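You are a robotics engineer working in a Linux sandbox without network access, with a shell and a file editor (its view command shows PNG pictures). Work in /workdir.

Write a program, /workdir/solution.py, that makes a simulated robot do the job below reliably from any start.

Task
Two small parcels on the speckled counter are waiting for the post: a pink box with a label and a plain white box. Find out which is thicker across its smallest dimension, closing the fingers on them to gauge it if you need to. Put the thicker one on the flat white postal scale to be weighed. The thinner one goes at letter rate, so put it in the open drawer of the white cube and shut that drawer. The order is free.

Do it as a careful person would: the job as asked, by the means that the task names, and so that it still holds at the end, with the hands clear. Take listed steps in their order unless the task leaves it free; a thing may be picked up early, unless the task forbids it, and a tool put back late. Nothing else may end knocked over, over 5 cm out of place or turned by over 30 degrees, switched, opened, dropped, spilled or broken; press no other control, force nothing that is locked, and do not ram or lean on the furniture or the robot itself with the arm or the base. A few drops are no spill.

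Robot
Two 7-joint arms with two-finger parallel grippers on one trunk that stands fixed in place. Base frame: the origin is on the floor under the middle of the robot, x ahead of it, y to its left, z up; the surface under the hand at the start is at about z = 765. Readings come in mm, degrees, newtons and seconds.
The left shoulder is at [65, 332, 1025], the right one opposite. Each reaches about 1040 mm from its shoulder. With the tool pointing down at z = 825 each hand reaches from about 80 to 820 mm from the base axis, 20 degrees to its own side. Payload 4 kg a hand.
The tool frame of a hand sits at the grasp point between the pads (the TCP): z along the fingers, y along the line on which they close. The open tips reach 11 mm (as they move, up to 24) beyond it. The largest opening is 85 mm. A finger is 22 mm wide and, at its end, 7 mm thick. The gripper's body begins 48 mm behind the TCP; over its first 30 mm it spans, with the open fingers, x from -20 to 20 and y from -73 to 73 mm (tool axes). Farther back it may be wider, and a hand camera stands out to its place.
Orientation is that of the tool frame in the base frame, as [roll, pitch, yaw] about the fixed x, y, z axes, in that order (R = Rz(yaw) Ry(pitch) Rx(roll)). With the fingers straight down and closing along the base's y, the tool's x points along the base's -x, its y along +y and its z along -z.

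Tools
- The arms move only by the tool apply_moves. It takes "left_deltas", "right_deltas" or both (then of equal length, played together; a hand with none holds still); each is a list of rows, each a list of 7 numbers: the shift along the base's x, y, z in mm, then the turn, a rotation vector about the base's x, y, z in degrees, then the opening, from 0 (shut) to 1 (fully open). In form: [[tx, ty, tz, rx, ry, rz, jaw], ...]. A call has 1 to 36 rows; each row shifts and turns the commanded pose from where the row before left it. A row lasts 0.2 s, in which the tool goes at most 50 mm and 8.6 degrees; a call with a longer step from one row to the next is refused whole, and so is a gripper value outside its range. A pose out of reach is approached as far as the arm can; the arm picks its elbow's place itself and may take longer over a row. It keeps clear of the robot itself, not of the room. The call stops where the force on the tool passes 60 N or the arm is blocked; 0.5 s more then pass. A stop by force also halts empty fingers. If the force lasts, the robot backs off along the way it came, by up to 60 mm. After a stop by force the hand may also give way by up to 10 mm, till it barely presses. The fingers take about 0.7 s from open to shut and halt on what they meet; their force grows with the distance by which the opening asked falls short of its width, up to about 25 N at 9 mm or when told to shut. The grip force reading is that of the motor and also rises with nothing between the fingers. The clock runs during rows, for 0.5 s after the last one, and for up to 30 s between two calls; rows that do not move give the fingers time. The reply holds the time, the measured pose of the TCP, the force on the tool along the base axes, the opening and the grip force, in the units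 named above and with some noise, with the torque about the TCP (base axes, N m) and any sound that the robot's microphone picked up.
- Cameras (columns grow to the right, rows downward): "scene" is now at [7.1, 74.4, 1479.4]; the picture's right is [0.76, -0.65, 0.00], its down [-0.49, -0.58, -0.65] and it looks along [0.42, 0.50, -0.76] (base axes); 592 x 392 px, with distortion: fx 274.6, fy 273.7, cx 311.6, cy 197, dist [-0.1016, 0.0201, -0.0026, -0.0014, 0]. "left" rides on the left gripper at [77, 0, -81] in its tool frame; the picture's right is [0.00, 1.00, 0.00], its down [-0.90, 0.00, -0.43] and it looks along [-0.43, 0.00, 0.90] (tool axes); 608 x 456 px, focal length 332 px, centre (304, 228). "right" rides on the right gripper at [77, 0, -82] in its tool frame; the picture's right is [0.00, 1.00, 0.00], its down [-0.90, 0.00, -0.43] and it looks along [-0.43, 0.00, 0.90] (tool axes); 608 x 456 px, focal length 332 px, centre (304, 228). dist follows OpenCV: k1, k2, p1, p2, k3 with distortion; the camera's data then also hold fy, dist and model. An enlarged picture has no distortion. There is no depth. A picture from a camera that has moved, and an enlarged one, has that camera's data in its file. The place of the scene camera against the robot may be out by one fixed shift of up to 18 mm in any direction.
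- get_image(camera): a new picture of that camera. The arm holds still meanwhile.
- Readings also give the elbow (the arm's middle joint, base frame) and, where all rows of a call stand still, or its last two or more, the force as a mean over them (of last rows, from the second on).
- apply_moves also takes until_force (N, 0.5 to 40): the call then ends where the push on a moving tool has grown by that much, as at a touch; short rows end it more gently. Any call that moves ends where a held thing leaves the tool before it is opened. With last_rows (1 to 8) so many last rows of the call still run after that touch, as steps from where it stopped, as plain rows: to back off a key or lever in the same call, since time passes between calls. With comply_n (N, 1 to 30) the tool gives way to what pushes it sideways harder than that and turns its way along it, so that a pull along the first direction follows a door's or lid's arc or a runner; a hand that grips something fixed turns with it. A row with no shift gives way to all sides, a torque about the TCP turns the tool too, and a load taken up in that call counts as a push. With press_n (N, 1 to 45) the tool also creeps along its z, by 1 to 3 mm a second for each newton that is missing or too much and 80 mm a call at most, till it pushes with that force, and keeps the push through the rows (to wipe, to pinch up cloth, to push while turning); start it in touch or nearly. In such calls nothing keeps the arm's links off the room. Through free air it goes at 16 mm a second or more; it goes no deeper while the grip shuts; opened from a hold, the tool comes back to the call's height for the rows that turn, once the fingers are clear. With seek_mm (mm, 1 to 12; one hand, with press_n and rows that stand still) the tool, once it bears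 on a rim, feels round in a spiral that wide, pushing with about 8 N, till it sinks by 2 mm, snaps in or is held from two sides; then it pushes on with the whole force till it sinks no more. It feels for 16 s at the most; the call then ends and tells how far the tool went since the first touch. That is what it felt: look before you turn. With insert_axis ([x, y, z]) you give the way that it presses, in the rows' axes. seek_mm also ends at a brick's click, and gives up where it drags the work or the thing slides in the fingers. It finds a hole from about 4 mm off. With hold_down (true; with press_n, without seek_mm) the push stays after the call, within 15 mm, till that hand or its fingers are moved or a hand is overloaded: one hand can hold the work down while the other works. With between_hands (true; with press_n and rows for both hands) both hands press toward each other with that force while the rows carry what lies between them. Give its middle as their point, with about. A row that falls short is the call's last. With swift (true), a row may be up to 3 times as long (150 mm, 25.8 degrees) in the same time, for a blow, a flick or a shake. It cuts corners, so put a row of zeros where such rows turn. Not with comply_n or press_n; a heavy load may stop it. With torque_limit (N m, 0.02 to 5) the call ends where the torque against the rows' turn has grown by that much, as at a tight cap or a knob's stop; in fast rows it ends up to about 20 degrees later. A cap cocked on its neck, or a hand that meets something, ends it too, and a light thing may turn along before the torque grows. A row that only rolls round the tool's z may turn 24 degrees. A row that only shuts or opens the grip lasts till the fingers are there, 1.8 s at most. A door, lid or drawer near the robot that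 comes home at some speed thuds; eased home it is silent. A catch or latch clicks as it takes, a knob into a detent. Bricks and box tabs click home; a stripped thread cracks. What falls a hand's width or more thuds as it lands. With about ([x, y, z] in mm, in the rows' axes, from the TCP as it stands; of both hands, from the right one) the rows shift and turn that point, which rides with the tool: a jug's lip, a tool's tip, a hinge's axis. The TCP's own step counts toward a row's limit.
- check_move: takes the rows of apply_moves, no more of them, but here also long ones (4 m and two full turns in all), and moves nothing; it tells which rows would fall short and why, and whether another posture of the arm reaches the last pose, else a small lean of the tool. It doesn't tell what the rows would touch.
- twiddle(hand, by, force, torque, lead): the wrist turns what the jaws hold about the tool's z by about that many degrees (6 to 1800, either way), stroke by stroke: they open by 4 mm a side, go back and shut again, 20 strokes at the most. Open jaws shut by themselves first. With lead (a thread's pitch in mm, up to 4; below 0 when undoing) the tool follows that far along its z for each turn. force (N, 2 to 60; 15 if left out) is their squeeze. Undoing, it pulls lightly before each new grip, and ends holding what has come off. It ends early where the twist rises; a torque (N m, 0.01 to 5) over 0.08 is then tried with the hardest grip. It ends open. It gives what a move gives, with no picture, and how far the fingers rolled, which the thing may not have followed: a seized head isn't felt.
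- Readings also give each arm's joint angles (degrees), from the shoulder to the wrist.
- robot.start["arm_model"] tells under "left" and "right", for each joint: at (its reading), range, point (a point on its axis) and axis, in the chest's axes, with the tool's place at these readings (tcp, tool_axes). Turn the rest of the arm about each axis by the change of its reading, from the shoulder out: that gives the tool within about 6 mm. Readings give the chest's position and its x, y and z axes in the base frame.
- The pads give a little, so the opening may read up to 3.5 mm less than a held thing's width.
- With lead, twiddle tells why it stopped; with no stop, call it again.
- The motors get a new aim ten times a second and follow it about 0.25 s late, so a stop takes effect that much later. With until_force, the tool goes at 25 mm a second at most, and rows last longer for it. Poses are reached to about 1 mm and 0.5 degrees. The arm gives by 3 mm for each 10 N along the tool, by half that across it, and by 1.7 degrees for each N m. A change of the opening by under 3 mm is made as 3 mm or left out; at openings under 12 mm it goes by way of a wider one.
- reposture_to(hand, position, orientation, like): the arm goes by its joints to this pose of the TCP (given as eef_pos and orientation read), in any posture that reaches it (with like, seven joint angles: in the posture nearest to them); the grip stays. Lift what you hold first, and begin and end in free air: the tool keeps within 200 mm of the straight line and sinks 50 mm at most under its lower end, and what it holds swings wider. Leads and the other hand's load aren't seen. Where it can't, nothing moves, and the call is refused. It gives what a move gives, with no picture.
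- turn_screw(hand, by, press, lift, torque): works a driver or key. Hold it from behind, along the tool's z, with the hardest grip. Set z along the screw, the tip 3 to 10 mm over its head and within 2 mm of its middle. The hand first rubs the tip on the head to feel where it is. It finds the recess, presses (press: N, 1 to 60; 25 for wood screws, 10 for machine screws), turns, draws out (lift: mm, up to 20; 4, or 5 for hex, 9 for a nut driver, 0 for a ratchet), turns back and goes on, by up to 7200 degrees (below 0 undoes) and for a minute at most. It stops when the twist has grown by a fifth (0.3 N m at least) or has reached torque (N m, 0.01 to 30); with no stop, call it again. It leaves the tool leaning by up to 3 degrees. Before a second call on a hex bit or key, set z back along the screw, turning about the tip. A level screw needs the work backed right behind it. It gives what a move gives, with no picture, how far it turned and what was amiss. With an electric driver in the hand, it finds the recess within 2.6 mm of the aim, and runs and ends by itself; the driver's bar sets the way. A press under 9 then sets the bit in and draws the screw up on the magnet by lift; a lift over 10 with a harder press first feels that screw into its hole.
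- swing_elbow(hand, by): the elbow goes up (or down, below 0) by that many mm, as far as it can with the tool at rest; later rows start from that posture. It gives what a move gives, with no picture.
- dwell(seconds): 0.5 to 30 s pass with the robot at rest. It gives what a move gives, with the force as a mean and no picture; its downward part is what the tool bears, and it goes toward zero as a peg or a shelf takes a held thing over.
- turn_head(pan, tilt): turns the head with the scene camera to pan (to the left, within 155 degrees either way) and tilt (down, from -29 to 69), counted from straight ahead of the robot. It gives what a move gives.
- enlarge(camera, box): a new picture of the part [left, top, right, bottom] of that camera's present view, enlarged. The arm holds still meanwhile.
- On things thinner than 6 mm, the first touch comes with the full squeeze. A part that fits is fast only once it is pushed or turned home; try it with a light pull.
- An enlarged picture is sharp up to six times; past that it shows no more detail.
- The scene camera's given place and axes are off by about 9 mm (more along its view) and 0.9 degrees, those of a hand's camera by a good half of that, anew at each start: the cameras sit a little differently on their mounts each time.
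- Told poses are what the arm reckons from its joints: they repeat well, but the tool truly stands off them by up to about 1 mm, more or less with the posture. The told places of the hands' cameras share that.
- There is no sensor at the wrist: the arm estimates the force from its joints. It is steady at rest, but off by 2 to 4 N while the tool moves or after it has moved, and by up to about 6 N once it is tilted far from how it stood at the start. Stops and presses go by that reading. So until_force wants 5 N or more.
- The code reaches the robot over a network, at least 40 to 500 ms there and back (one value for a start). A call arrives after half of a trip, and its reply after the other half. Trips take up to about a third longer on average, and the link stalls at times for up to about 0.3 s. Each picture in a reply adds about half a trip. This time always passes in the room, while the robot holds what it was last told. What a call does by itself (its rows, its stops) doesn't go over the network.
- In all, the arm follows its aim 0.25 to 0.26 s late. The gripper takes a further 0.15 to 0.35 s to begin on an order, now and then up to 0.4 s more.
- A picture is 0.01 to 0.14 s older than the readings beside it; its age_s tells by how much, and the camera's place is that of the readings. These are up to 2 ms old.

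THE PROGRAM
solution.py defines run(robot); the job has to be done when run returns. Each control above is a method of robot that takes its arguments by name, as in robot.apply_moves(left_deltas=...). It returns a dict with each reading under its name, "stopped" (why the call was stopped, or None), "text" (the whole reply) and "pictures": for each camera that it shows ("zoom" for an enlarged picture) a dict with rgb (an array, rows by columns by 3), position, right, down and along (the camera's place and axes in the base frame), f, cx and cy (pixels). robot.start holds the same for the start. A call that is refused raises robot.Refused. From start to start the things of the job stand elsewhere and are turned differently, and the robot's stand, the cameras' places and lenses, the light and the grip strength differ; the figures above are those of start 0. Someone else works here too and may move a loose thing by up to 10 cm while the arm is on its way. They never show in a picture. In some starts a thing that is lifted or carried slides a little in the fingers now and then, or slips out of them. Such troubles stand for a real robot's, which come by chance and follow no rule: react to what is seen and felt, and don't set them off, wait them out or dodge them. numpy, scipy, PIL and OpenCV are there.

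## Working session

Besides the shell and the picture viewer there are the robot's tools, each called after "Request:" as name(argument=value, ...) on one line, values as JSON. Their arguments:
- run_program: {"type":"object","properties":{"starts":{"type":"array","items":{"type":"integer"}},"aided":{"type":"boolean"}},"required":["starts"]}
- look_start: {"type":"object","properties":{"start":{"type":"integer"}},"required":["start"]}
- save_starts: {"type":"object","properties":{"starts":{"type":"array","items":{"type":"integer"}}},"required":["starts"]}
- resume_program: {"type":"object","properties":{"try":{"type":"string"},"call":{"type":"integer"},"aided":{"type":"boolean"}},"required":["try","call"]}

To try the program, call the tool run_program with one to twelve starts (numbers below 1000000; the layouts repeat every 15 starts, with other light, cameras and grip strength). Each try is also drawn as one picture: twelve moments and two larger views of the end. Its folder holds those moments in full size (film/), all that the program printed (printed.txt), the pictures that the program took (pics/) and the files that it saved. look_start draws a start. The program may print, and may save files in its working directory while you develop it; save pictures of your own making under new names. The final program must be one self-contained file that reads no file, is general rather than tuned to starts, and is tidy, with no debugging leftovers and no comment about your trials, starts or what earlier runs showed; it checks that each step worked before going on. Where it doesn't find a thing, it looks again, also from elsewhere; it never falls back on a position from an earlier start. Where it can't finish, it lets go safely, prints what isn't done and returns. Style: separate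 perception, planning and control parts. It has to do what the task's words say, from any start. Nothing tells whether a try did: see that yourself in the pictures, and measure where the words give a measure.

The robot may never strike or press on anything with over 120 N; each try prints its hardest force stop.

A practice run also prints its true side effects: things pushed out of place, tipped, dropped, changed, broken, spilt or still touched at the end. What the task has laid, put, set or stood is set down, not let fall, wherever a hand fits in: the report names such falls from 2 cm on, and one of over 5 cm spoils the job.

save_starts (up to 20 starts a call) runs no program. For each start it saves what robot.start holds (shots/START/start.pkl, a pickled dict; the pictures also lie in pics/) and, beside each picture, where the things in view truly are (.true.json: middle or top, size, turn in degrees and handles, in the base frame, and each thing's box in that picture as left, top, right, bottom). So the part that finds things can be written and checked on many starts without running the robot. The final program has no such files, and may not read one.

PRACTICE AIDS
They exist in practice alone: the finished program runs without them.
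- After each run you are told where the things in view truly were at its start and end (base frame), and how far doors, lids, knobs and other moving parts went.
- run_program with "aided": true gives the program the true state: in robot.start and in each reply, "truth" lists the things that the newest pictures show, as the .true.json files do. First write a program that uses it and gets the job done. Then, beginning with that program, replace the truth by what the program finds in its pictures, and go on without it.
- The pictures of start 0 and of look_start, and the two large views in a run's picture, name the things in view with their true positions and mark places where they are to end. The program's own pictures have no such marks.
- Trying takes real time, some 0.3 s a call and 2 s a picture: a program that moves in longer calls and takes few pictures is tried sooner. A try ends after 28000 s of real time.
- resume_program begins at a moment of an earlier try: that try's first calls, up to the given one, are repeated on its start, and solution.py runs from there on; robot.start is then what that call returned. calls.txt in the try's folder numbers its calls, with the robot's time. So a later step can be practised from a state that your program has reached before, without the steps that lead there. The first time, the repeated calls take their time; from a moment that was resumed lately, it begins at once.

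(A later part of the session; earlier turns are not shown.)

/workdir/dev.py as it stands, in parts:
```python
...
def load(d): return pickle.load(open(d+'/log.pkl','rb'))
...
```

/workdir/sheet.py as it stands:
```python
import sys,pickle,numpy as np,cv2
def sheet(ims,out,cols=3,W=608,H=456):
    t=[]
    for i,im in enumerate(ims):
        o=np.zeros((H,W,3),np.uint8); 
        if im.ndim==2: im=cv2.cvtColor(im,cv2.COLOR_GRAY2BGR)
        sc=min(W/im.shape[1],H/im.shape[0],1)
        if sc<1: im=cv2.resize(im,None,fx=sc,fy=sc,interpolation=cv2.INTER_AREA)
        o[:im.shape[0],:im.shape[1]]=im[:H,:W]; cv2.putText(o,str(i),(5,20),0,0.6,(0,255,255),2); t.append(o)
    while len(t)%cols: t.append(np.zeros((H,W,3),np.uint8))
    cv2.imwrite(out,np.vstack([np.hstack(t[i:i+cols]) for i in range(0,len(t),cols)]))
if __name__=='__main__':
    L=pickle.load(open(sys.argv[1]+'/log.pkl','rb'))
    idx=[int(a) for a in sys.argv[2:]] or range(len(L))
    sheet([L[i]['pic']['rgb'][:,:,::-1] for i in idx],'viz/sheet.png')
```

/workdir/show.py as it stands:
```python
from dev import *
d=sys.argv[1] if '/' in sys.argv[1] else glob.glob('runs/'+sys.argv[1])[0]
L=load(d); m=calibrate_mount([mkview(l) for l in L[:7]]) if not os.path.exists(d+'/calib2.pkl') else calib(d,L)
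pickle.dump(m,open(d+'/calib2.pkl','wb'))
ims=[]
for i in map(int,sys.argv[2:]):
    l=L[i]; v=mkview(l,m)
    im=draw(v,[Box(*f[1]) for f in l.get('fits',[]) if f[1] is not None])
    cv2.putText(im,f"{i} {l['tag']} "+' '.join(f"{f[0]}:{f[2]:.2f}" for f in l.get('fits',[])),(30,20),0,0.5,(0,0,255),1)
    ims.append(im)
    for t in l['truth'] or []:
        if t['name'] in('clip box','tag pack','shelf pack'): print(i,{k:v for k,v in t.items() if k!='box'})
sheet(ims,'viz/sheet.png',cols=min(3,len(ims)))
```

```bash
cd /workdir && sed -n 24,66p runs/014_start4/out.txt | cut -c1-260; for s in 0 6 9; do echo == $s; grep -n -E "##|track_|refind|shifted_s|plan_grasp|plan_release" runs/014_start$s/out.txt | cut -c1-200; done
```

```text
  plan_grasp -> Reach(Pose([422.8 148.3 848.1] [-22.6  -0.    0. ]) open=84 room=14.0 out=[[423.0, 148.0, 908.0], [423.0, 148.0, 1005.0]]) t=0.2 
17 approach/travel/set_opening 58.8 [299.8, 450.5, 1080.0] [180.  15. -90.] q [-65 -12 -44 109   6  74 110] F [1.1, -1.1, -1.8] w 85.1 0.1  
18 approach/travel/move 62.1 [423.5, 147.4, 1005.2] [-180.    0.  -22.] q [ -6  22 -46  94  16  71 -21] F [-0.1, 0.3, -2.4] w 85.1 0.1  
19 pick_up/approach/move 64.4 [422.7, 148.0, 893.4] [180.  -0. -23.] q [ -2  30 -41 106  24  53 -27] F [1.7, 0.8, 0.4] w 85.1 0.0  
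20 pic 7 approach
  track_parcel -> Box([423.9 149.1 814.6] [48.5 88.1 99.1] yaw=67 tilt=0) t=0.2 s=0.74
21 pick_up/feel_along/move 67.6 [423.1, 149.0, 848.0] [180.  -0. -23.] q [  0  34 -37 110  28  46 -31] F [-0.3, 1.0, -2.8] w 85.1 0.0  
22 grip/gauge/set_opening 68.9 [423.1, 149.1, 848.3] [180.  -0. -23.] q [  0  34 -37 110  28  46 -31] F [-0.4, 0.9, -2.7] w 54.5 0.1  
23 grip/gauge/set_opening 70.3 [423.1, 149.0, 848.3] [180.  -0. -23.] q [  0  34 -37 110  28  46 -31] F [-0.7, 1.0, -2.5] w 51.2 0.5  
24 grip/gauge/set_opening 71.7 [422.9, 149.1, 848.5] [180.  -0. -23.] q [  0  34 -37 110  28  46 -30] F [-0.5, 1.2, -2.1] w 48.8 13.3  
25 pick_up/grip/set_opening 73.0 [422.8, 149.2, 848.4] [180.  -0. -23.] q [  0  34 -37 110  28  46 -30] F [0.0, 0.7, -2.9] w 53.1 0.0  
26 pick_up/grip/set_opening 74.3 [422.8, 149.2, 848.5] [180.  -0. -23.] q [  0  34 -37 110  28  46 -30] F [-0.1, 0.6, -2.7] w 46.9 2.5  
## Setback with the white parcel: the fingers did not take hold.
27 free_hand/let_go/set_opening 75.6 [422.8, 149.2, 848.5] [180.  -0. -23.] q [  0  34 -37 110  28  46 -30] F [0.0, 0.6, -2.8] w 62.7 0.1  
28 let_go/rise/move 78.5 [423.6, 149.2, 1005.2] [180.  -0. -23.] q [ -7  22 -46  95  16  70 -20] F [1.3, -2.2, -1.4] w 62.7 0.1  
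29 go_home/travel/move 82.9 [399.8, 380.2, 1100.4] [180.   0.  90.] q [-26   5 -19  92   2  84 -83] F [1.5, 1.1, -1.6] w 62.7 0.0  
30 go_home/travel/set_opening 84.4 [400.0, 380.0, 1100.2] [180.   0.  90.] q [-26   5 -19  92   2  84 -83] F [1.2, 0.5, -1.5] w 85.1 0.0  
31 with_parcel/go_home/unwind 86.2 [400.0, 380.2, 1099.3] [180.   0.  90.] q [-15   4  -7  92   0  83 -82] F [-2.0, 0.4, -0.5] w 85.1 0.1  
32 views_from/travel/move 89.2 [430.0, 179.1, 1005.4] [-180.   -0.   80.] q [   8   16  -19   96    6   69 -108] F [2.4, 0.1, -2.4] w 85.1 0.1  
33 pic 8 views_from
34 views_from/travel/move 93.5 [452.9, 148.2, 1005.4] [180.   0.   0.] q [  0  23 -35  90  14  72 -38] F [0.5, 0.4, -1.6] w 85.1 0.0  
35 pic 9 views_from
36 views_from/travel/move 97.1 [430.0, 120.1, 1005.5] [180.  -0. -80.] q [ -8  28 -56  91  23  74  28] F [0.8, -0.3, -0.2] w 85.1 0.1  
37 pic 10 views_from
  refind_parcel -> Box([423.6 150.  813.4] [48.5 88.1 99.1] yaw=67 tilt=0) t=7.6 s=0.64
  plan_grasp -> Reach(Pose([423.6 150.  846.9] [-22.6  -0.    0. ]) open=84 room=14.0 out=[[424.0, 150.0, 907.0], [424.0, 150.0, 1005.0]]) t=0.1 
38 approach/travel/set_opening 105.7 [429.5, 119.8, 1005.5] [180.  -0. -80.] q [ -8  28 -56  91  23  74  28] F [0.4, 0.3, -1.0] w 85.1 0.1  
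39 approach/travel/move 108.3 [423.2, 150.5, 1004.8] [180.   0. -23.] q [ -5  21 -42  95  14  70 -18] F [0.6, 0.4, -1.0] w 85.1 0.1  
40 pick_up/approach/move 110.6 [424.0, 149.9, 891.5] [-180.    0.  -23.] q [  0  29 -38 107  23  52 -26] F [0.1, 0.2, -0.2] w 85.1 0.0  
41 pic 11 approach
  track_parcel -> Box([423.3 150.3 813.4] [48.5 88.1 99.1] yaw=67 tilt=0) t=0.2 s=0.48
42 pick_up/feel_along/move 113.6 [423.0, 149.7, 847.2] [-180.    0.  -22.] q [  2  33 -34 110  26  45 -29] F [1.5, -0.1, -0.8] w 85.1 0.0  
43 grip/gauge/set_opening 115.1 [423.0, 149.7, 847.2] [-180.    0.  -22.] q [  2  33 -34 110  26  45 -29] F [1.4, 0.0, -0.9] w 54.5 0.0  
44 grip/gauge/set_opening 116.5 [423.0, 149.7, 847.2] [-180.    0.  -22.] q [  2  33 -34 110  26  45 -29] F [1.2, 0.0, -0.8] w 51.2 0.1  
45 grip/gauge/set_opening 118.0 [423.0, 149.7, 847.2] [-180.    0.  -22.] q [  2  33 -34 110  26  45 -29] F [1.4, 0.0, -0.8] w 48.5 0.1  
46 grip/gauge/set_opening 119.3 [423.0, 149.6, 847.4] [-180.    0.  -22.] q [  2  33 -34 110  26  45 -29] F [1.1, -0.3, -0.5] w 46.5 6.8  
47 pick_up/grip/set_opening 120.5 [423.0, 149.6, 847.4] [-180.    0.  -22.] q [  2  33 -34 110  26  45 -29] F [1.1, -0.2, -0.7] w 51.2 0.1  
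48 pick_up/grip/set_opening 121.7 [423.0, 149.7, 847.5] [-180.    0.  -22.] q [  2  33 -34 110  26  45 -29] F [1.3, -0.2, -0.8] w 46.5 10.5  
49 attempt/pick_up/move 123.0 [422.6, 149.5, 893.4] [-180.   -0.  -22.] q [  0  29 -37 107  22  52 -25] F [-0.5, -0.3, -3.3] w 46.5 9.8  
50 pic 12 check_held
  track_held -> Box([-3.  -2.  36.9] [48.5 88.1 99.1] yaw=90 tilt=1) t=0.7 s=0.32
  plan_release -> Reach(Pose([612.  346.8 869.5] [-0.1  1.2  0.2]) open=61 room=14.0 out=[[612.0, 347.0, 880.0]]) t=0.0 
  plan_carry -> [Pose([464.8 347.  896.5] [-0.1  1.2  0.2])] t=0.0 
== 0
22:## Thickness: pink 23 mm, white 49 mm.
23:  plan_grasp -> Reach(Pose([457.7 321.6 786.4] [26.5 -0.   0. ]) open=85 room=12.3 out=[[458.0, 322.0, 846.0], [458.0, 322.0, 1005.0]]) t=0.1 
24:  plan_grasp -> Reach(Pose([632.1 195.4 848.1] [31.7 -0.   0. ]) open=85 room=14.0 out=[[632.0, 195.0, 908.0], [632.0, 195.0, 1005.0]]) t=0.2 
29:  track_parcel -> Box([633.2 196.  814.5] [48.7 88.  99.1] yaw=122 tilt=0) t=0.2 s=0.67
38:  track_held -> Box([-0.6  1.5 33.8] [48.7 88.  99.1] yaw=90 tilt=0) t=0.8 s=0.51
39:  plan_release -> Reach(Pose([710.5 428.4 866.3] [ 0.  -0.2 -0.1]) open=62 room=14.0 out=[[711.0, 428.0, 876.0]]) t=0.0 
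43:  track_held -> Box([-0.6  1.8 37.5] [48.7 88.  99.1] yaw=90 tilt=0) t=0.8 s=0.44
44:  shifted_scale -> None t=1.4 s=0.64
45:  plan_release -> Reach(Pose([710.3 428.7 870.1] [ 0.   0.  -0.1]) open=62 room=14.0 out=[[710.0, 429.0, 880.0]]) t=0.1 
48:## test drop row 3, pan x 710
49:## Setback with the white parcel: test drop.
61:  refind_parcel -> Box([597.9 422.6 825.3] [48.7 88.  99.1] yaw=92 tilt=19) t=5.7 s=0.88
62:  plan_grasp -> Reach(Pose([587.1 422.4 857.1] [ 1.5  3.8 -0.1]) open=85 room=14.0 out=[[583.0, 422.0, 917.0], [583.0, 422.0, 1005.0]]) t=0.1 
67:  track_parcel -> Box([599.3 422.3 825.7] [48.7 88.  99.1] yaw=92 tilt=19) t=0.2 s=0.70
76:  track_held -> Box([ 7.2  1.9 34.8] [48.7 88.  99.1] yaw=90 tilt=14) t=1.1 s=0.46
77:  plan_release -> Reach(Pose([707.7 428.1 868. ] [ 90.  -13.7  -0.2]) open=62 room=14.0 out=[[708.0, 431.0, 878.0]]) t=0.0 
81:  track_held -> Box([ 5.9 -0.8 35.2] [48.7 88.  99.1] yaw=91 tilt=13) t=0.9 s=0.44
82:  shifted_scale -> None t=1.4 s=0.55
83:  plan_release -> Reach(Pose([710.5 429.1 868.1] [ 90.  -13.2  -0.2]) open=62 room=14.0 out=[[710.0, 431.0, 878.0]]) t=0.0 
86:## test drop row 3, pan x 710
87:## Setback with the white parcel: test drop.
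99:  refind_parcel -> Box([627.8 426.  830.1] [48.7 88.  99.1] yaw=-0 tilt=0) t=9.8 s=0.74
100:  plan_grasp -> Reach(Pose([627.8 426.  863.6] [89.6 -0.   0. ]) open=85 room=14.0 out=[[628.0, 426.0, 924.0], [628.0, 426.0, 1005.0]]) t=0.2 
105:  track_parcel -> Box([628.7 426.4 830.1] [48.7 88.  99.1] yaw=-1 tilt=0) t=0.2 s=0.56
114:  track_held -> Box([ 0.5 -0.1 31.3] [48.7 88.  99.1] yaw=91 tilt=0) t=1.0 s=0.48
115:  plan_release -> Reach(Pose([709.4 426.5 863.8] [ 0.  -0.2  0.4]) open=62 room=14.0 out=[[709.0, 426.0, 874.0]]) t=0.1 
119:  track_held -> Box([ 2.2  2.2 31.7] [48.7 88.  99.1] yaw=91 tilt=1) t=1.2 s=0.44
120:  shifted_scale -> None t=1.5 s=0.63
121:  plan_release -> Reach(Pose([707.4 428.8 864.3] [0.  0.3 0.4]) open=62 room=14.0 out=[[707.0, 429.0, 874.0]]) t=0.1 
124:## test drop row 1, pan x 710
125:## Setback with the white parcel: test drop.
137:  refind_parcel -> Box([582.6 425.8 823. ] [48.7 88.  99.1] yaw=88 tilt=14) t=7.2 s=0.79
138:  plan_grasp -> Reach(Pose([574.6 426.1 855.5] [-1.8 -1.1 -0.2]) open=85 room=14.0 out=[[576.0, 426.0, 916.0], [576.0, 426.0, 1005.0]]) t=0.1 
143:  track_parcel -> Box([583.4 425.1 823.2] [48.7 88.  99.1] yaw=89 tilt=14) t=0.2 s=0.73
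152:  track_held -> Box([ 8.7  2.3 31.4] [48.7 88.  99.1] yaw=90 tilt=15) t=0.9 s=0.45
153:  plan_release -> Reach(Pose([707.5 426.4 865.1] [ 90.  -14.7  -0. ]) open=62 room=14.0 out=[[707.0, 429.0, 875.0]]) t=0.0 
157:  track_held -> Box([ 7.5  1.  32.1] [48.7 88.  99.1] yaw=89 tilt=15) t=0.8 s=0.41
158:  shifted_scale -> None t=1.0 s=0.58
159:  plan_release -> Reach(Pose([708.8 427.7 865.5] [ 90.  -14.7  -0. ]) open=62 room=14.0 out=[[709.0, 430.0, 876.0]]) t=0.0 
162:## test drop row 2, pan x 710
163:## Setback with the white parcel: test drop.
175:  refind_parcel -> Box([537.  430.1 789.3] [88.  99.1 48.7] yaw=88 tilt=0) t=8.0 s=0.84
177:## Not done: putting the white parcel on the scale (it lies so that it is too wide for the fingers).
== 6
22:## Thickness: pink 24 mm, white 47 mm.
23:  plan_grasp -> Reach(Pose([434.5 328.  786.4] [13.2 -0.   0. ]) open=85 room=12.4 out=[[434.0, 328.0, 846.0], [434.0, 328.0, 1005.0]]) t=0.1 
24:  plan_grasp -> Reach(Pose([497.3 193.7 847.7] [-13.6  -0.    0. ]) open=83 room=14.0 out=[[497.0, 194.0, 908.0], [497.0, 194.0, 1005.0]]) t=0.1 
29:  track_parcel -> Box([498.1 193.1 814.3] [47.3 88.6 98.7] yaw=77 tilt=0) t=0.2 s=0.73
36:  track_held -> Box([-1.4  0.4 33.7] [47.3 88.6 98.7] yaw=90 tilt=0) t=0.9 s=0.49
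37:  plan_release -> Reach(Pose([660.7 300.5 866. ] [ 0.  -0.3 -0.3]) open=60 room=14.0 out=[[661.0, 301.0, 876.0]]) t=0.0 
41:  track_held -> Box([-1.8 -0.1 39.3] [47.3 88.6 98.7] yaw=90 tilt=1) t=0.9 s=0.52
42:  shifted_scale -> None t=1.2 s=0.61
43:  plan_release -> Reach(Pose([661.3 300.  871.6] [ 0.  -0.6 -0.3]) open=60 room=14.0 out=[[661.0, 300.0, 882.0]]) t=0.0 
46:## test drop row 1, pan x 659
47:## Setback with the white parcel: test drop.
59:  refind_parcel -> Box([535.4 300.4 824.3] [47.3 88.6 98.7] yaw=88 tilt=15) t=8.1 s=0.69
60:  plan_grasp -> Reach(Pose([526.9 300.8 856.6] [-2.2 -0.2 -0.1]) open=83 room=14.0 out=[[527.0, 301.0, 917.0], [527.0, 301.0, 1005.0]]) t=0.1 
65:  track_parcel -> Box([535.1 300.1 824.3] [47.3 88.6 98.7] yaw=88 tilt=15) t=0.2 s=0.52
72:  track_held -> Box([ 9.4  0.9 32.5] [47.3 88.6 98.7] yaw=90 tilt=15) t=0.7 s=0.49
73:  plan_release -> Reach(Pose([660.  300.5 866.2] [-90.  -15.1   0.1]) open=60 room=14.0 out=[[660.0, 298.0, 876.0]]) t=0.0 
77:  track_held -> Box([11.  -0.5 36.9] [47.3 88.6 98.7] yaw=90 tilt=13) t=0.6 s=0.56
78:  shifted_scale -> None t=0.7 s=0.64
79:  plan_release -> Reach(Pose([656.7 299.4 870.7] [  0. -13.   0.]) open=60 room=14.0 out=[[659.0, 299.0, 881.0]]) t=0.0 
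82:## test drop row 3, pan x 659
83:## Setback with the white parcel: test drop.
95:  refind_parcel -> Box([578.1 299.3 834. ] [47.3 88.6 98.7] yaw=-0 tilt=0) t=8.3 s=0.65
96:  plan_grasp -> Reach(Pose([578.1 299.3 867.3] [-90.2  -0.   -0. ]) open=83 room=14.0 out=[[578.0, 299.0, 927.0], [578.0, 299.0, 1005.0]]) t=0.1 
101:  track_parcel -> Box([578.6 298.7 834. ] [47.3 88.6 98.7] yaw=0 tilt=0) t=0.3 s=0.68
108:  track_held -> Box([ 0.4 -0.3 33.8] [47.3 88.6 98.7] yaw=90 tilt=0) t=0.7 s=0.54
109:  plan_release -> Reach(Pose([658.9 299.8 866.2] [ 0.  -0.4 -0.2]) open=60 room=14.0 out=[[659.0, 300.0, 876.0]]) t=0.0 
113:  track_held -> Box([-0.9  0.9 34.1] [47.3 88.6 98.7] yaw=90 tilt=1) t=0.6 s=0.48
114:  shifted_scale -> None t=1.0 s=0.64
115:  plan_release -> Reach(Pose([660.5 300.9 866.4] [ 0.  -0.8 -0.2]) open=60 room=14.0 out=[[661.0, 301.0, 876.0]]) t=0.0 
118:## test drop row 1, pan x 659
119:## Setback with the white parcel: test drop.
131:  refind_parcel -> Box([540.3 299.4 825.5] [47.3 88.6 98.7] yaw=90 tilt=17) t=7.5 s=0.78
132:  plan_grasp -> Reach(Pose([549.9 299.4 857.4] [-0.1 -1.8 -0.2]) open=83 room=14.0 out=[[552.0, 300.0, 917.0], [552.0, 300.0, 1005.0]]) t=0.1 
137:  track_parcel -> Box([541.  299.2 825.2] [47.3 88.6 98.7] yaw=90 tilt=17) t=0.3 s=0.61
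144:  track_held -> Box([ 1.7  1.  34.5] [47.3 88.6 98.7] yaw=90 tilt=14) t=0.7 s=0.52
145:  plan_release -> Reach(Pose([649.1 300.9 865.4] [ 0.  14.1  0. ]) open=60 room=14.0 out=[[647.0, 301.0, 875.0]]) t=0.0 
149:  track_held -> Box([-9.4  1.4 30.3] [47.3 88.6 98.7] yaw=90 tilt=15) t=0.8 s=0.53
150:  shifted_scale -> None t=1.0 s=0.50
151:  plan_release -> Reach(Pose([660.6 301.3 864. ] [ 0.  14.7  0. ]) open=60 room=14.0 out=[[658.0, 301.0, 874.0]]) t=0.0 
154:## test drop row 2, pan x 659
155:## Setback with the white parcel: test drop.
167:  refind_parcel -> None t=7.1 s=0.27
174:  refind_parcel -> None t=7.9 s=0.40
189:  refind_parcel -> None t=16.6 s=0.41
195:## Setback with the white parcel: the arm fell short of its aim.
205:  refind_parcel -> Box([543.9 299.  826.4] [47.3 88.6 98.7] yaw=92 tilt=17) t=5.7 s=0.72
206:  plan_grasp -> Reach(Pose([533.9 298.5 858.2] [2.2 2.4 0.1]) open=83 room=14.0 out=[[531.0, 298.0, 918.0], [531.0, 298.0, 1005.0]]) t=0.1 
211:  track_parcel -> Box([544.2 298.6 826.5] [47.3 88.6 98.7] yaw=93 tilt=17) t=0.2 s=0.63
217:## Setback with the white parcel: it slipped out of the fingers.
229:  refind_parcel -> Box([524.3 291.6 823.7] [47.3 88.6 98.7] yaw=95 tilt=13) t=6.7 s=0.71
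230:  plan_grasp -> Reach(Pose([517.  290.8 856.2] [ 5.4 -2.3  0.3]) open=83 room=14.0 out=[[519.0, 291.0, 916.0], [519.0, 291.0, 1005.0]]) t=0.1 
235:  track_parcel -> Box([524.3 291.2 823.7] [47.3 88.6 98.7] yaw=96 tilt=13) t=0.2 s=0.60
242:  track_held -> Box([ 7.9  0.6 32.5] [47.3 88.6 98.7] yaw=90 tilt=15) t=0.6 s=0.50
243:  plan_release -> Reach(Pose([659.9 299.3 865.7] [-90.  -14.7  -0.2]) open=60 room=14.0 out=[[660.0, 297.0, 876.0]]) t=0.0 
247:  track_held -> Box([ 9.3 -0.7 32. ] [47.3 88.6 98.7] yaw=90 tilt=15) t=0.6 s=0.56
248:  shifted_scale -> None t=0.8 s=0.63
249:  plan_release -> Reach(Pose([658.5 300.6 865.6] [-90.  -15.1  -0.2]) open=60 room=14.0 out=[[659.0, 298.0, 876.0]]) t=0.0 
253:  track_held -> Box([ 9.  -0.9 31.5] [47.3 88.6 98.7] yaw=90 tilt=15) t=0.7 s=0.57
258:  track_parcel -> Box([659.6 299.5 831.3] [47.3 88.6 98.7] yaw=-180 tilt=0) t=0.3 s=0.72
259:  shifted_scale -> None t=1.2 s=0.66
260:## The white parcel is on the scale.
== 9
22:## Thickness: pink 24 mm, white 49 mm.
23:  plan_grasp -> Reach(Pose([415.4 499.3 786.3] [-31.4  -0.    0. ]) open=85 room=12.2 out=[[415.0, 499.0, 846.0], [415.0, 499.0, 1005.0]]) t=0.3 
24:  plan_grasp -> Reach(Pose([413.1 239.9 847.5] [10. -0.  0.]) open=85 room=14.0 out=[[413.0, 240.0, 907.0], [413.0, 240.0, 1005.0]]) t=0.1 
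29:  track_parcel -> Box([412.7 239.7 814.2] [49.  88.9 98.5] yaw=101 tilt=0) t=0.3 s=0.64
38:  track_held -> Box([ 0.7  1.5 34.5] [49.  88.9 98.5] yaw=89 tilt=1) t=0.9 s=0.49
39:  plan_release -> Reach(Pose([660.9 384.3 866.7] [-0.1 -0.8  0.1]) open=62 room=14.0 out=[[661.0, 384.0, 877.0]]) t=0.0 
43:  track_held -> Box([ 0.7  0.9 34.5] [49.  88.9 98.5] yaw=91 tilt=1) t=1.2 s=0.46
44:  shifted_scale -> None t=1.6 s=0.62
45:  plan_release -> Reach(Pose([661.1 383.6 866.8] [-0.1 -1.1  0.1]) open=62 room=14.0 out=[[661.0, 384.0, 877.0]]) t=0.0 
48:## test drop row 3, pan x 661
49:## Setback with the white parcel: test drop.
61:  refind_parcel -> Box([489.8 382.4 809.4] [49.  98.5 88.9] yaw=90 tilt=0) t=6.7 s=0.83
62:  plan_grasp -> Reach(Pose([489.8 382.4 837.9] [ 0.4 -0.   0. ]) open=85 room=14.0 out=[[490.0, 382.0, 898.0], [490.0, 382.0, 1005.0]]) t=0.1 
67:  track_parcel -> Box([489.5 382.6 809.4] [49.  98.5 88.9] yaw=91 tilt=0) t=0.2 s=0.66
76:  track_held -> Box([ 0.1  0.6 31.5] [49.  98.5 88.9] yaw=90 tilt=1) t=0.8 s=0.44
77:  plan_release -> Reach(Pose([661.3 383.5 858.9] [-0.1 -0.6 -0.1]) open=62 room=14.0 out=[[661.0, 384.0, 869.0]]) t=0.0 
81:  track_held -> Box([ 0.   0.6 30.7] [49.  98.5 88.9] yaw=90 tilt=1) t=1.1 s=0.43
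82:  shifted_scale -> None t=1.5 s=0.62
83:  plan_release -> Reach(Pose([661.5 383.5 858.2] [-0.1 -0.8 -0.1]) open=62 room=14.0 out=[[662.0, 383.0, 868.0]]) t=0.1 
86:## test drop row 3, pan x 661
87:## Setback with the white parcel: test drop.
99:  refind_parcel -> Box([554.9 386.1 822.5] [49.  98.5 88.9] yaw=90 tilt=18) t=6.8 s=0.86
100:  plan_grasp -> Reach(Pose([546.  385.9 849.6] [0.2 3.2 0.5]) open=85 room=14.0 out=[[543.0, 385.0, 909.0], [543.0, 385.0, 1005.0]]) t=0.1 
105:  track_parcel -> Box([554.9 386.2 822.5] [49.  98.5 88.9] yaw=91 tilt=18) t=0.2 s=0.66
114:  track_held -> Box([ 5.8  0.1 29.6] [49.  98.5 88.9] yaw=90 tilt=15) t=0.9 s=0.50
115:  plan_release -> Reach(Pose([660.9 385.  857.6] [ 89.9 -15.4  -0.2]) open=62 room=14.0 out=[[661.0, 388.0, 868.0]]) t=0.0 
119:  track_held -> Box([ 4.2  1.1 29.3] [49.  98.5 88.9] yaw=90 tilt=15) t=0.6 s=0.52
120:  shifted_scale -> None t=0.8 s=0.56
121:  plan_release -> Reach(Pose([659.9 386.5 856.8] [ 89.9 -15.2  -0.2]) open=62 room=14.0 out=[[660.0, 389.0, 867.0]]) t=0.0 
124:## test drop row 1, pan x 661
125:## Setback with the white parcel: test drop.
137:  refind_parcel -> Box([551.5 380.5 810.7] [49.  98.5 88.9] yaw=0 tilt=0) t=7.5 s=0.79
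138:  plan_grasp -> Reach(Pose([551.5 380.5 839.1] [90.2 -0.   0. ]) open=85 room=14.0 out=[[552.0, 380.0, 899.0], [552.0, 380.0, 1005.0]]) t=0.2 
143:  track_parcel -> Box([551.7 380.3 810.7] [49.  98.5 88.9] yaw=-0 tilt=0) t=0.3 s=0.53
152:  track_held -> Box([ 0.2  1.7 32.1] [49.  98.5 88.9] yaw=90 tilt=1) t=0.8 s=0.49
153:  plan_release -> Reach(Pose([661.2 384.5 859.6] [-0.1 -0.6  0.2]) open=62 room=14.0 out=[[661.0, 384.0, 870.0]]) t=0.0 
157:  track_held -> Box([ 3.1  1.  33.8] [49.  98.5 88.9] yaw=90 tilt=1) t=0.6 s=0.39
158:  shifted_scale -> None t=0.8 s=0.63
159:  plan_release -> Reach(Pose([658.5 383.7 861.3] [-0.1 -0.9  0.2]) open=62 room=14.0 out=[[659.0, 384.0, 871.0]]) t=0.0 
162:## test drop row 2, pan x 661
163:## Setback with the white parcel: test drop.
175:  refind_parcel -> Box([550.1 383.7 821.5] [49.  98.5 88.9] yaw=92 tilt=16) t=7.2 s=0.89
176:  plan_grasp -> Reach(Pose([542.3 383.4 848.8] [ 2.5  0.9 -0.1]) open=85 room=14.0 out=[[541.0, 384.0, 909.0], [541.0, 384.0, 1005.0]]) t=0.1 
181:  track_parcel -> Box([550.3 383.9 821.5] [49.  98.5 88.9] yaw=93 tilt=16) t=0.2 s=0.69
190:  track_held -> Box([ 6.   0.7 29.9] [49.  98.5 88.9] yaw=90 tilt=16) t=0.6 s=0.45
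191:  plan_release -> Reach(Pose([660.4 385.2 857.8] [ 89.9 -15.8  -0.1]) open=62 room=14.0 out=[[660.0, 388.0, 868.0]]) t=0.0 
195:  track_held -> Box([ 4.1  1.4 30.2] [49.  98.5 88.9] yaw=91 tilt=16) t=0.6 s=0.49
196:  shifted_scale -> None t=0.8 s=0.56
197:  plan_release -> Reach(Pose([659.6 387.1 857.6] [ 89.9 -15.7  -0.1]) open=62 room=14.0 out=[[660.0, 390.0, 868.0]]) t=0.0 
201:  track_held -> Box([ 3.9  1.2 30.1] [49.  98.5 88.9] yaw=90 tilt=16) t=0.7 s=0.46
206:  track_parcel -> Box([662.2 386.1 826.5] [49.  98.5 88.9] yaw=0 tilt=0) t=0.2 s=0.66
207:  shifted_scale -> None t=0.9 s=0.71
208:## The white parcel is on the scale.
```

```bash
cd /workdir && python3 show.py runs/014_start4 7 11 12 16 17 18 | cut -c1-200
```

```text
7 {'name': 'tag pack', 'centre': [423.0, 147.0, 815.0], 'size': [50.0, 90.0, 100.0], 'yaw': -113.0, 'tilt': 0, 'foot_top_z': [765.0, 865.0]}
7 {'name': 'clip box', 'centre': [384.0, 372.0, 777.0], 'size': [60.0, 90.0, 25.0], 'yaw': -128.0, 'tilt': 0, 'foot_top_z': [765.0, 790.0]}
11 {'name': 'tag pack', 'centre': [424.0, 149.0, 815.0], 'size': [50.0, 90.0, 100.0], 'yaw': -113.0, 'tilt': 0, 'foot_top_z': [765.0, 865.0]}
11 {'name': 'clip box', 'centre': [384.0, 372.0, 777.0], 'size': [60.0, 90.0, 25.0], 'yaw': -128.0, 'tilt': 0, 'foot_top_z': [765.0, 790.0]}
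12 {'name': 'tag pack', 'centre': [423.0, 150.0, 861.0], 'size': [50.0, 90.0, 100.0], 'yaw': -113.0, 'tilt': 0, 'foot_top_z': [811.0, 911.0]}
12 {'name': 'clip box', 'centre': [384.0, 372.0, 777.0], 'size': [60.0, 90.0, 25.0], 'yaw': -128.0, 'tilt': 0, 'foot_top_z': [765.0, 790.0]}
16 {'name': 'tag pack', 'centre': [453.0, 255.0, 815.0], 'size': [50.0, 90.0, 100.0], 'yaw': -104.0, 'tilt': 0, 'foot_top_z': [765.0, 865.0]}
16 {'name': 'clip box', 'centre': [384.0, 372.0, 777.0], 'size': [60.0, 90.0, 25.0], 'yaw': -128.0, 'tilt': 0, 'foot_top_z': [765.0, 790.0]}
17 {'name': 'tag pack', 'centre': [453.0, 255.0, 860.0], 'size': [50.0, 90.0, 100.0], 'yaw': -103.0, 'tilt': 0, 'foot_top_z': [810.0, 910.0]}
17 {'name': 'clip box', 'centre': [384.0, 372.0, 777.0], 'size': [60.0, 90.0, 25.0], 'yaw': -128.0, 'tilt': 0, 'foot_top_z': [765.0, 790.0]}
18 {'name': 'tag pack', 'centre': [466.0, 348.0, 864.0], 'size': [50.0, 90.0, 100.0], 'yaw': -90.0, 'tilt': 0, 'foot_top_z': [814.0, 914.0]}
18 {'name': 'clip box', 'centre': [384.0, 372.0, 777.0], 'size': [60.0, 90.0, 25.0], 'yaw': -128.0, 'tilt': 0, 'foot_top_z': [765.0, 790.0]}
```

View /workdir/viz/sheet.png

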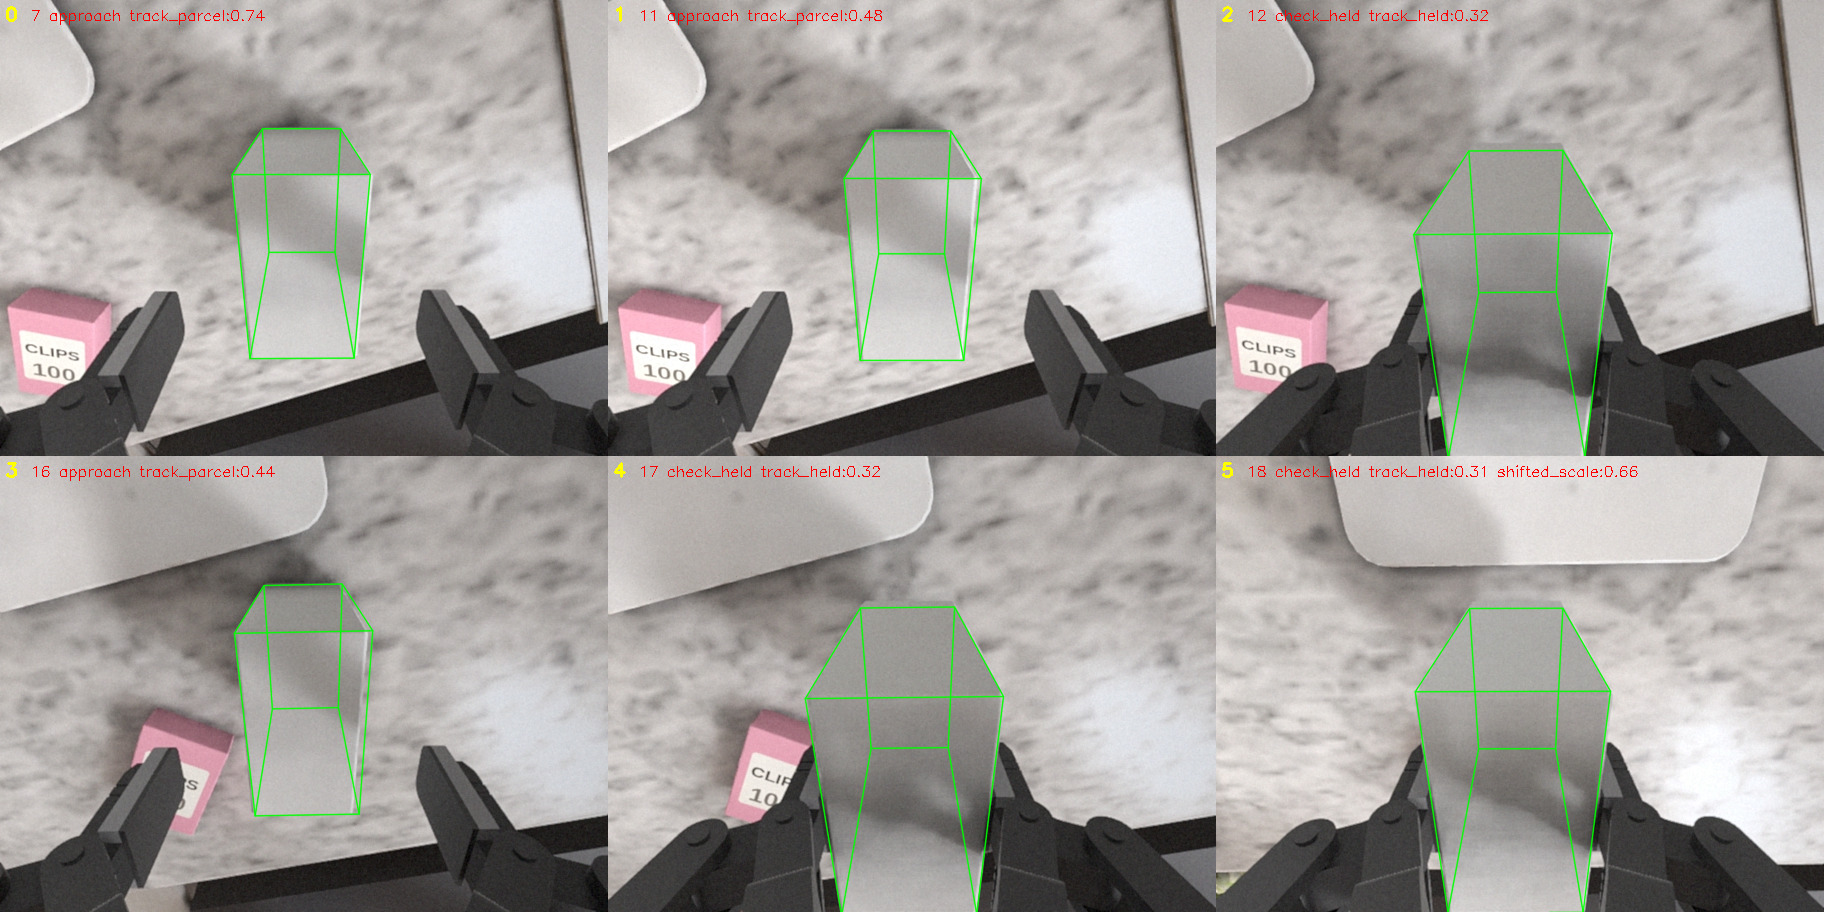

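```bash
cd /workdir && cat runs/014_start4/printed.txt | tail -20; cat > /tmp/z.py <<'E'
from dev import *
L=load('runs/014_start4')
ims=[]
for i in (7,11,16):
    im=np.ascontiguousarray(L[i]['pic']['rgb'][100:380,200:400,::-1]); ims.append(cv2.resize(im,None,fx=3,fy=3,interpolation=cv2.INTER_CUBIC))
cv2.imwrite('viz/sheet.png',np.hstack(ims))
E
PYTHONPATH=. python3 /tmp/z.py; grep -n "set_opening" runs/014_start4/out.txt | grep -E "grip" | awk '{print $1,$2,$(NF-2),$(NF-1),$NF}'
```

```text
Thickness: pink 24 mm, white 48 mm.
Setback with the white parcel: the fingers did not take hold.
Setback with the white parcel: it slipped out of the fingers.
Setback with the white parcel: test drop.
Setback with the white parcel: the arm fell short of its aim.
Setback with the white parcel: it is not where it was.
Setback with the white parcel: it is not where it was.
Setback with the white parcel: the arm fell short of its aim.
Setback with the white parcel: it is not where it was.
Setback with the white parcel: the arm fell short of its aim.
Setback with the white parcel: the arm fell short of its aim.
Setback with the white parcel: it is not where it was.
Setback with the white parcel: the arm fell short of its aim.
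Not done: putting the white parcel on the scale (none of the tries worked).
31:22 grip/gauge/set_opening w 54.5 0.1
32:23 grip/gauge/set_opening w 51.2 0.5
33:24 grip/gauge/set_opening w 48.8 13.3
34:25 pick_up/grip/set_opening w 53.1 0.0
35:26 pick_up/grip/set_opening w 46.9 2.5
56:43 grip/gauge/set_opening w 54.5 0.0
57:44 grip/gauge/set_opening w 51.2 0.1
58:45 grip/gauge/set_opening w 48.5 0.1
59:46 grip/gauge/set_opening w 46.5 6.8
60:47 pick_up/grip/set_opening w 51.2 0.1
61:48 pick_up/grip/set_opening w 46.5 10.5
88:68 grip/gauge/set_opening w 54.5 0.1
89:69 grip/gauge/set_opening w 51.2 0.0
90:70 grip/gauge/set_opening w 48.5 0.0
91:71 grip/gauge/set_opening w 46.5 6.6
92:72 pick_up/grip/set_opening w 51.2 0.1
93:73 pick_up/grip/set_opening w 46.5 10.0Traceback (most recent call last):
  File "/tmp/z.py", line 1, in <module>
    from dev import *
  File "/workdir/dev.py", line 3, in <module>
    for _f in sorted(glob.glob('/workdir/src/[a-y]_*.py')): exec(compile(open(_f).read(),_f,'exec'))
                                                            ~~~~^^^^^^^^^^^^^^^^^^^^^^^^^^^^^^^^^^^^
  File "/workdir/src/a_head.py", line 13, in <module>
    import cv2
ModuleNotFoundError: No module named 'cv2'
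```

View /workdir/viz/sheet.png

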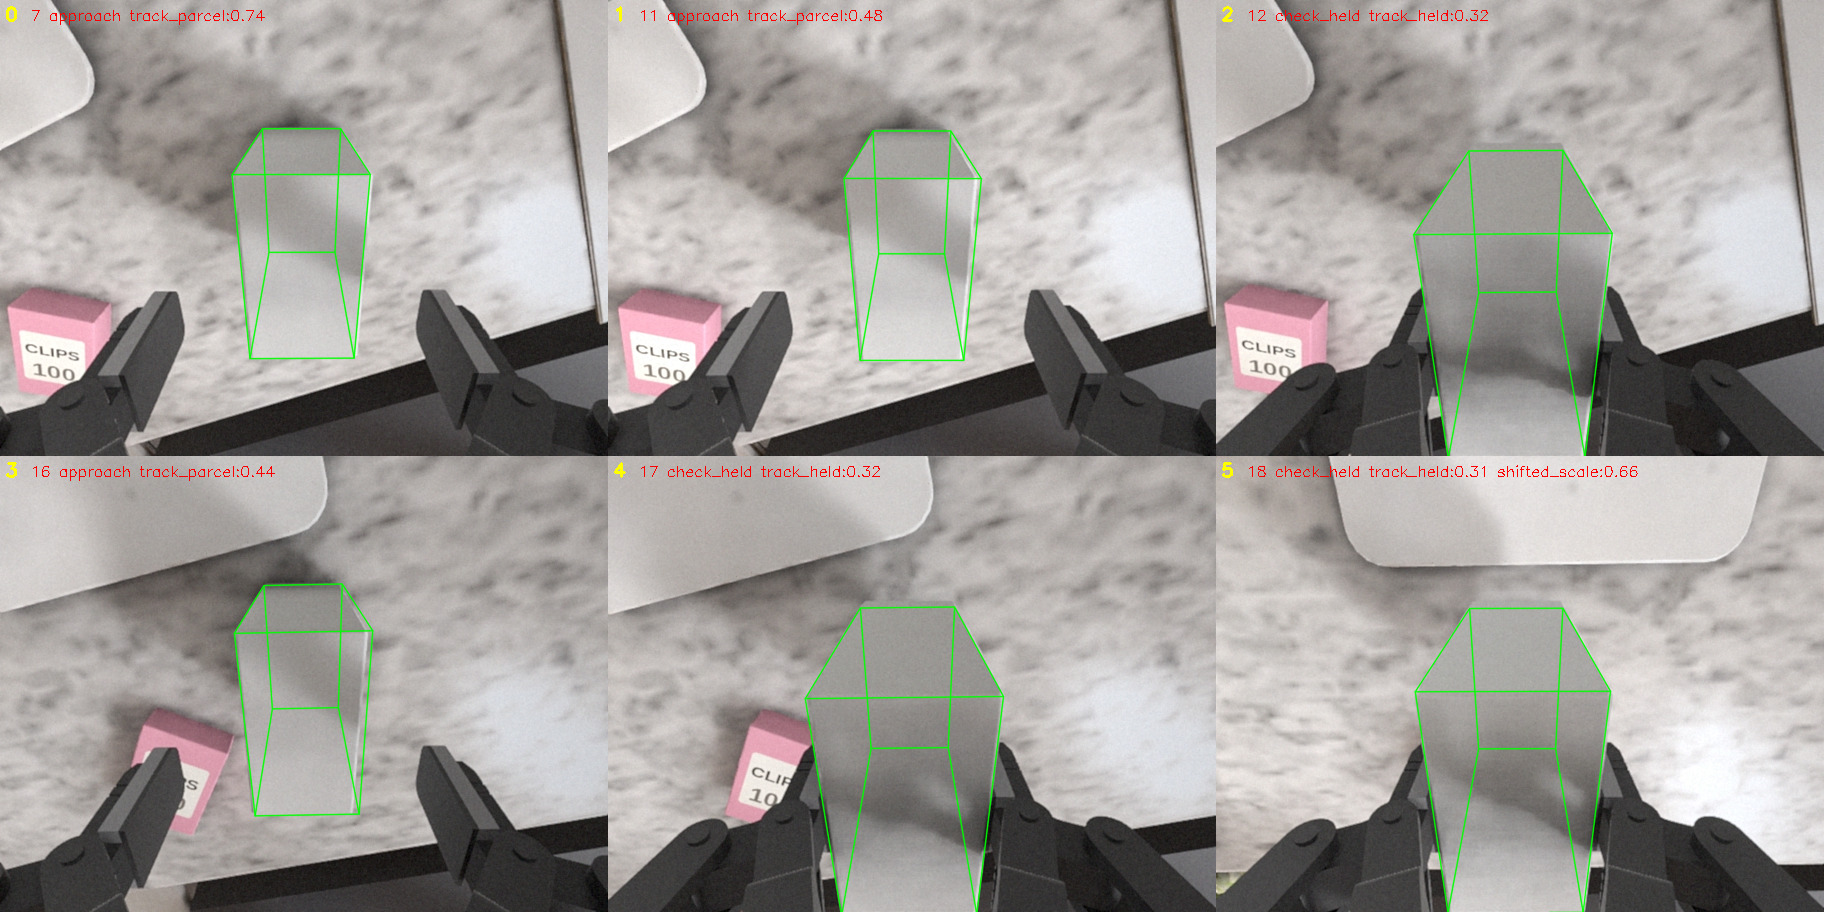

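```bash
cd /workdir && cp /tmp/z.py z.py && python3 z.py; grep -n -E "^(2[0-9]) " runs/014_start4/calls.txt | cut -c1-330; ls runs/014_start4/pics | head -30; ls runs
```

```text
20:20 64.7 s get_image
21:21 67.6 s apply_moves
22:22 68.9 s apply_moves
23:23 70.3 s apply_moves
24:24 71.7 s apply_moves
25:25 73.0 s apply_moves
26:26 74.3 s apply_moves
27:27 75.6 s apply_moves
28:28 78.5 s apply_moves
29:29 82.9 s apply_moves
000_left.json
000_left.png
000_right.json
000_right.png
000_scene.json
000_scene.png
005_left.json
005_left.png
007_left.json
007_left.png
010_left.json
010_left.png
012_left.json
012_left.png
015_left.json
015_left.png
017_left.json
017_left.png
020_left.json
020_left.png
026_left.json
026_left.png
043_left.json
043_left.png
045_left.json
045_left.png
048_left.json
048_left.png
053_left.json
053_left.png
002_start0
003_start1
004_start0
005_start0
005_start2
005_start5
006_start5
007_start1
007_start10
007_start11
007_start12
007_start13
007_start14
007_start3
007_start4
007_start6
007_start7
007_start8
007_start9
008_start0
008_start1
008_start2
009_start10
009_start11
009_start12
009_start13
009_start14
009_start3
009_start4
009_start5
009_start6
009_start7
009_start8
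009_start9
010_start12
010_start14
010_start2
010_start22
010_start29
010_start7
010_start8
010_start9
011_start0
011_start10
011_start12
011_start2
011_start7
011_start9
012_start0
012_start10
012_start12
012_start2
012_start4
012_start7
013_start1
013_start13
013_start14
013_start3
013_start5
013_start8
014_start0
014_start4
014_start6
014_start9
```

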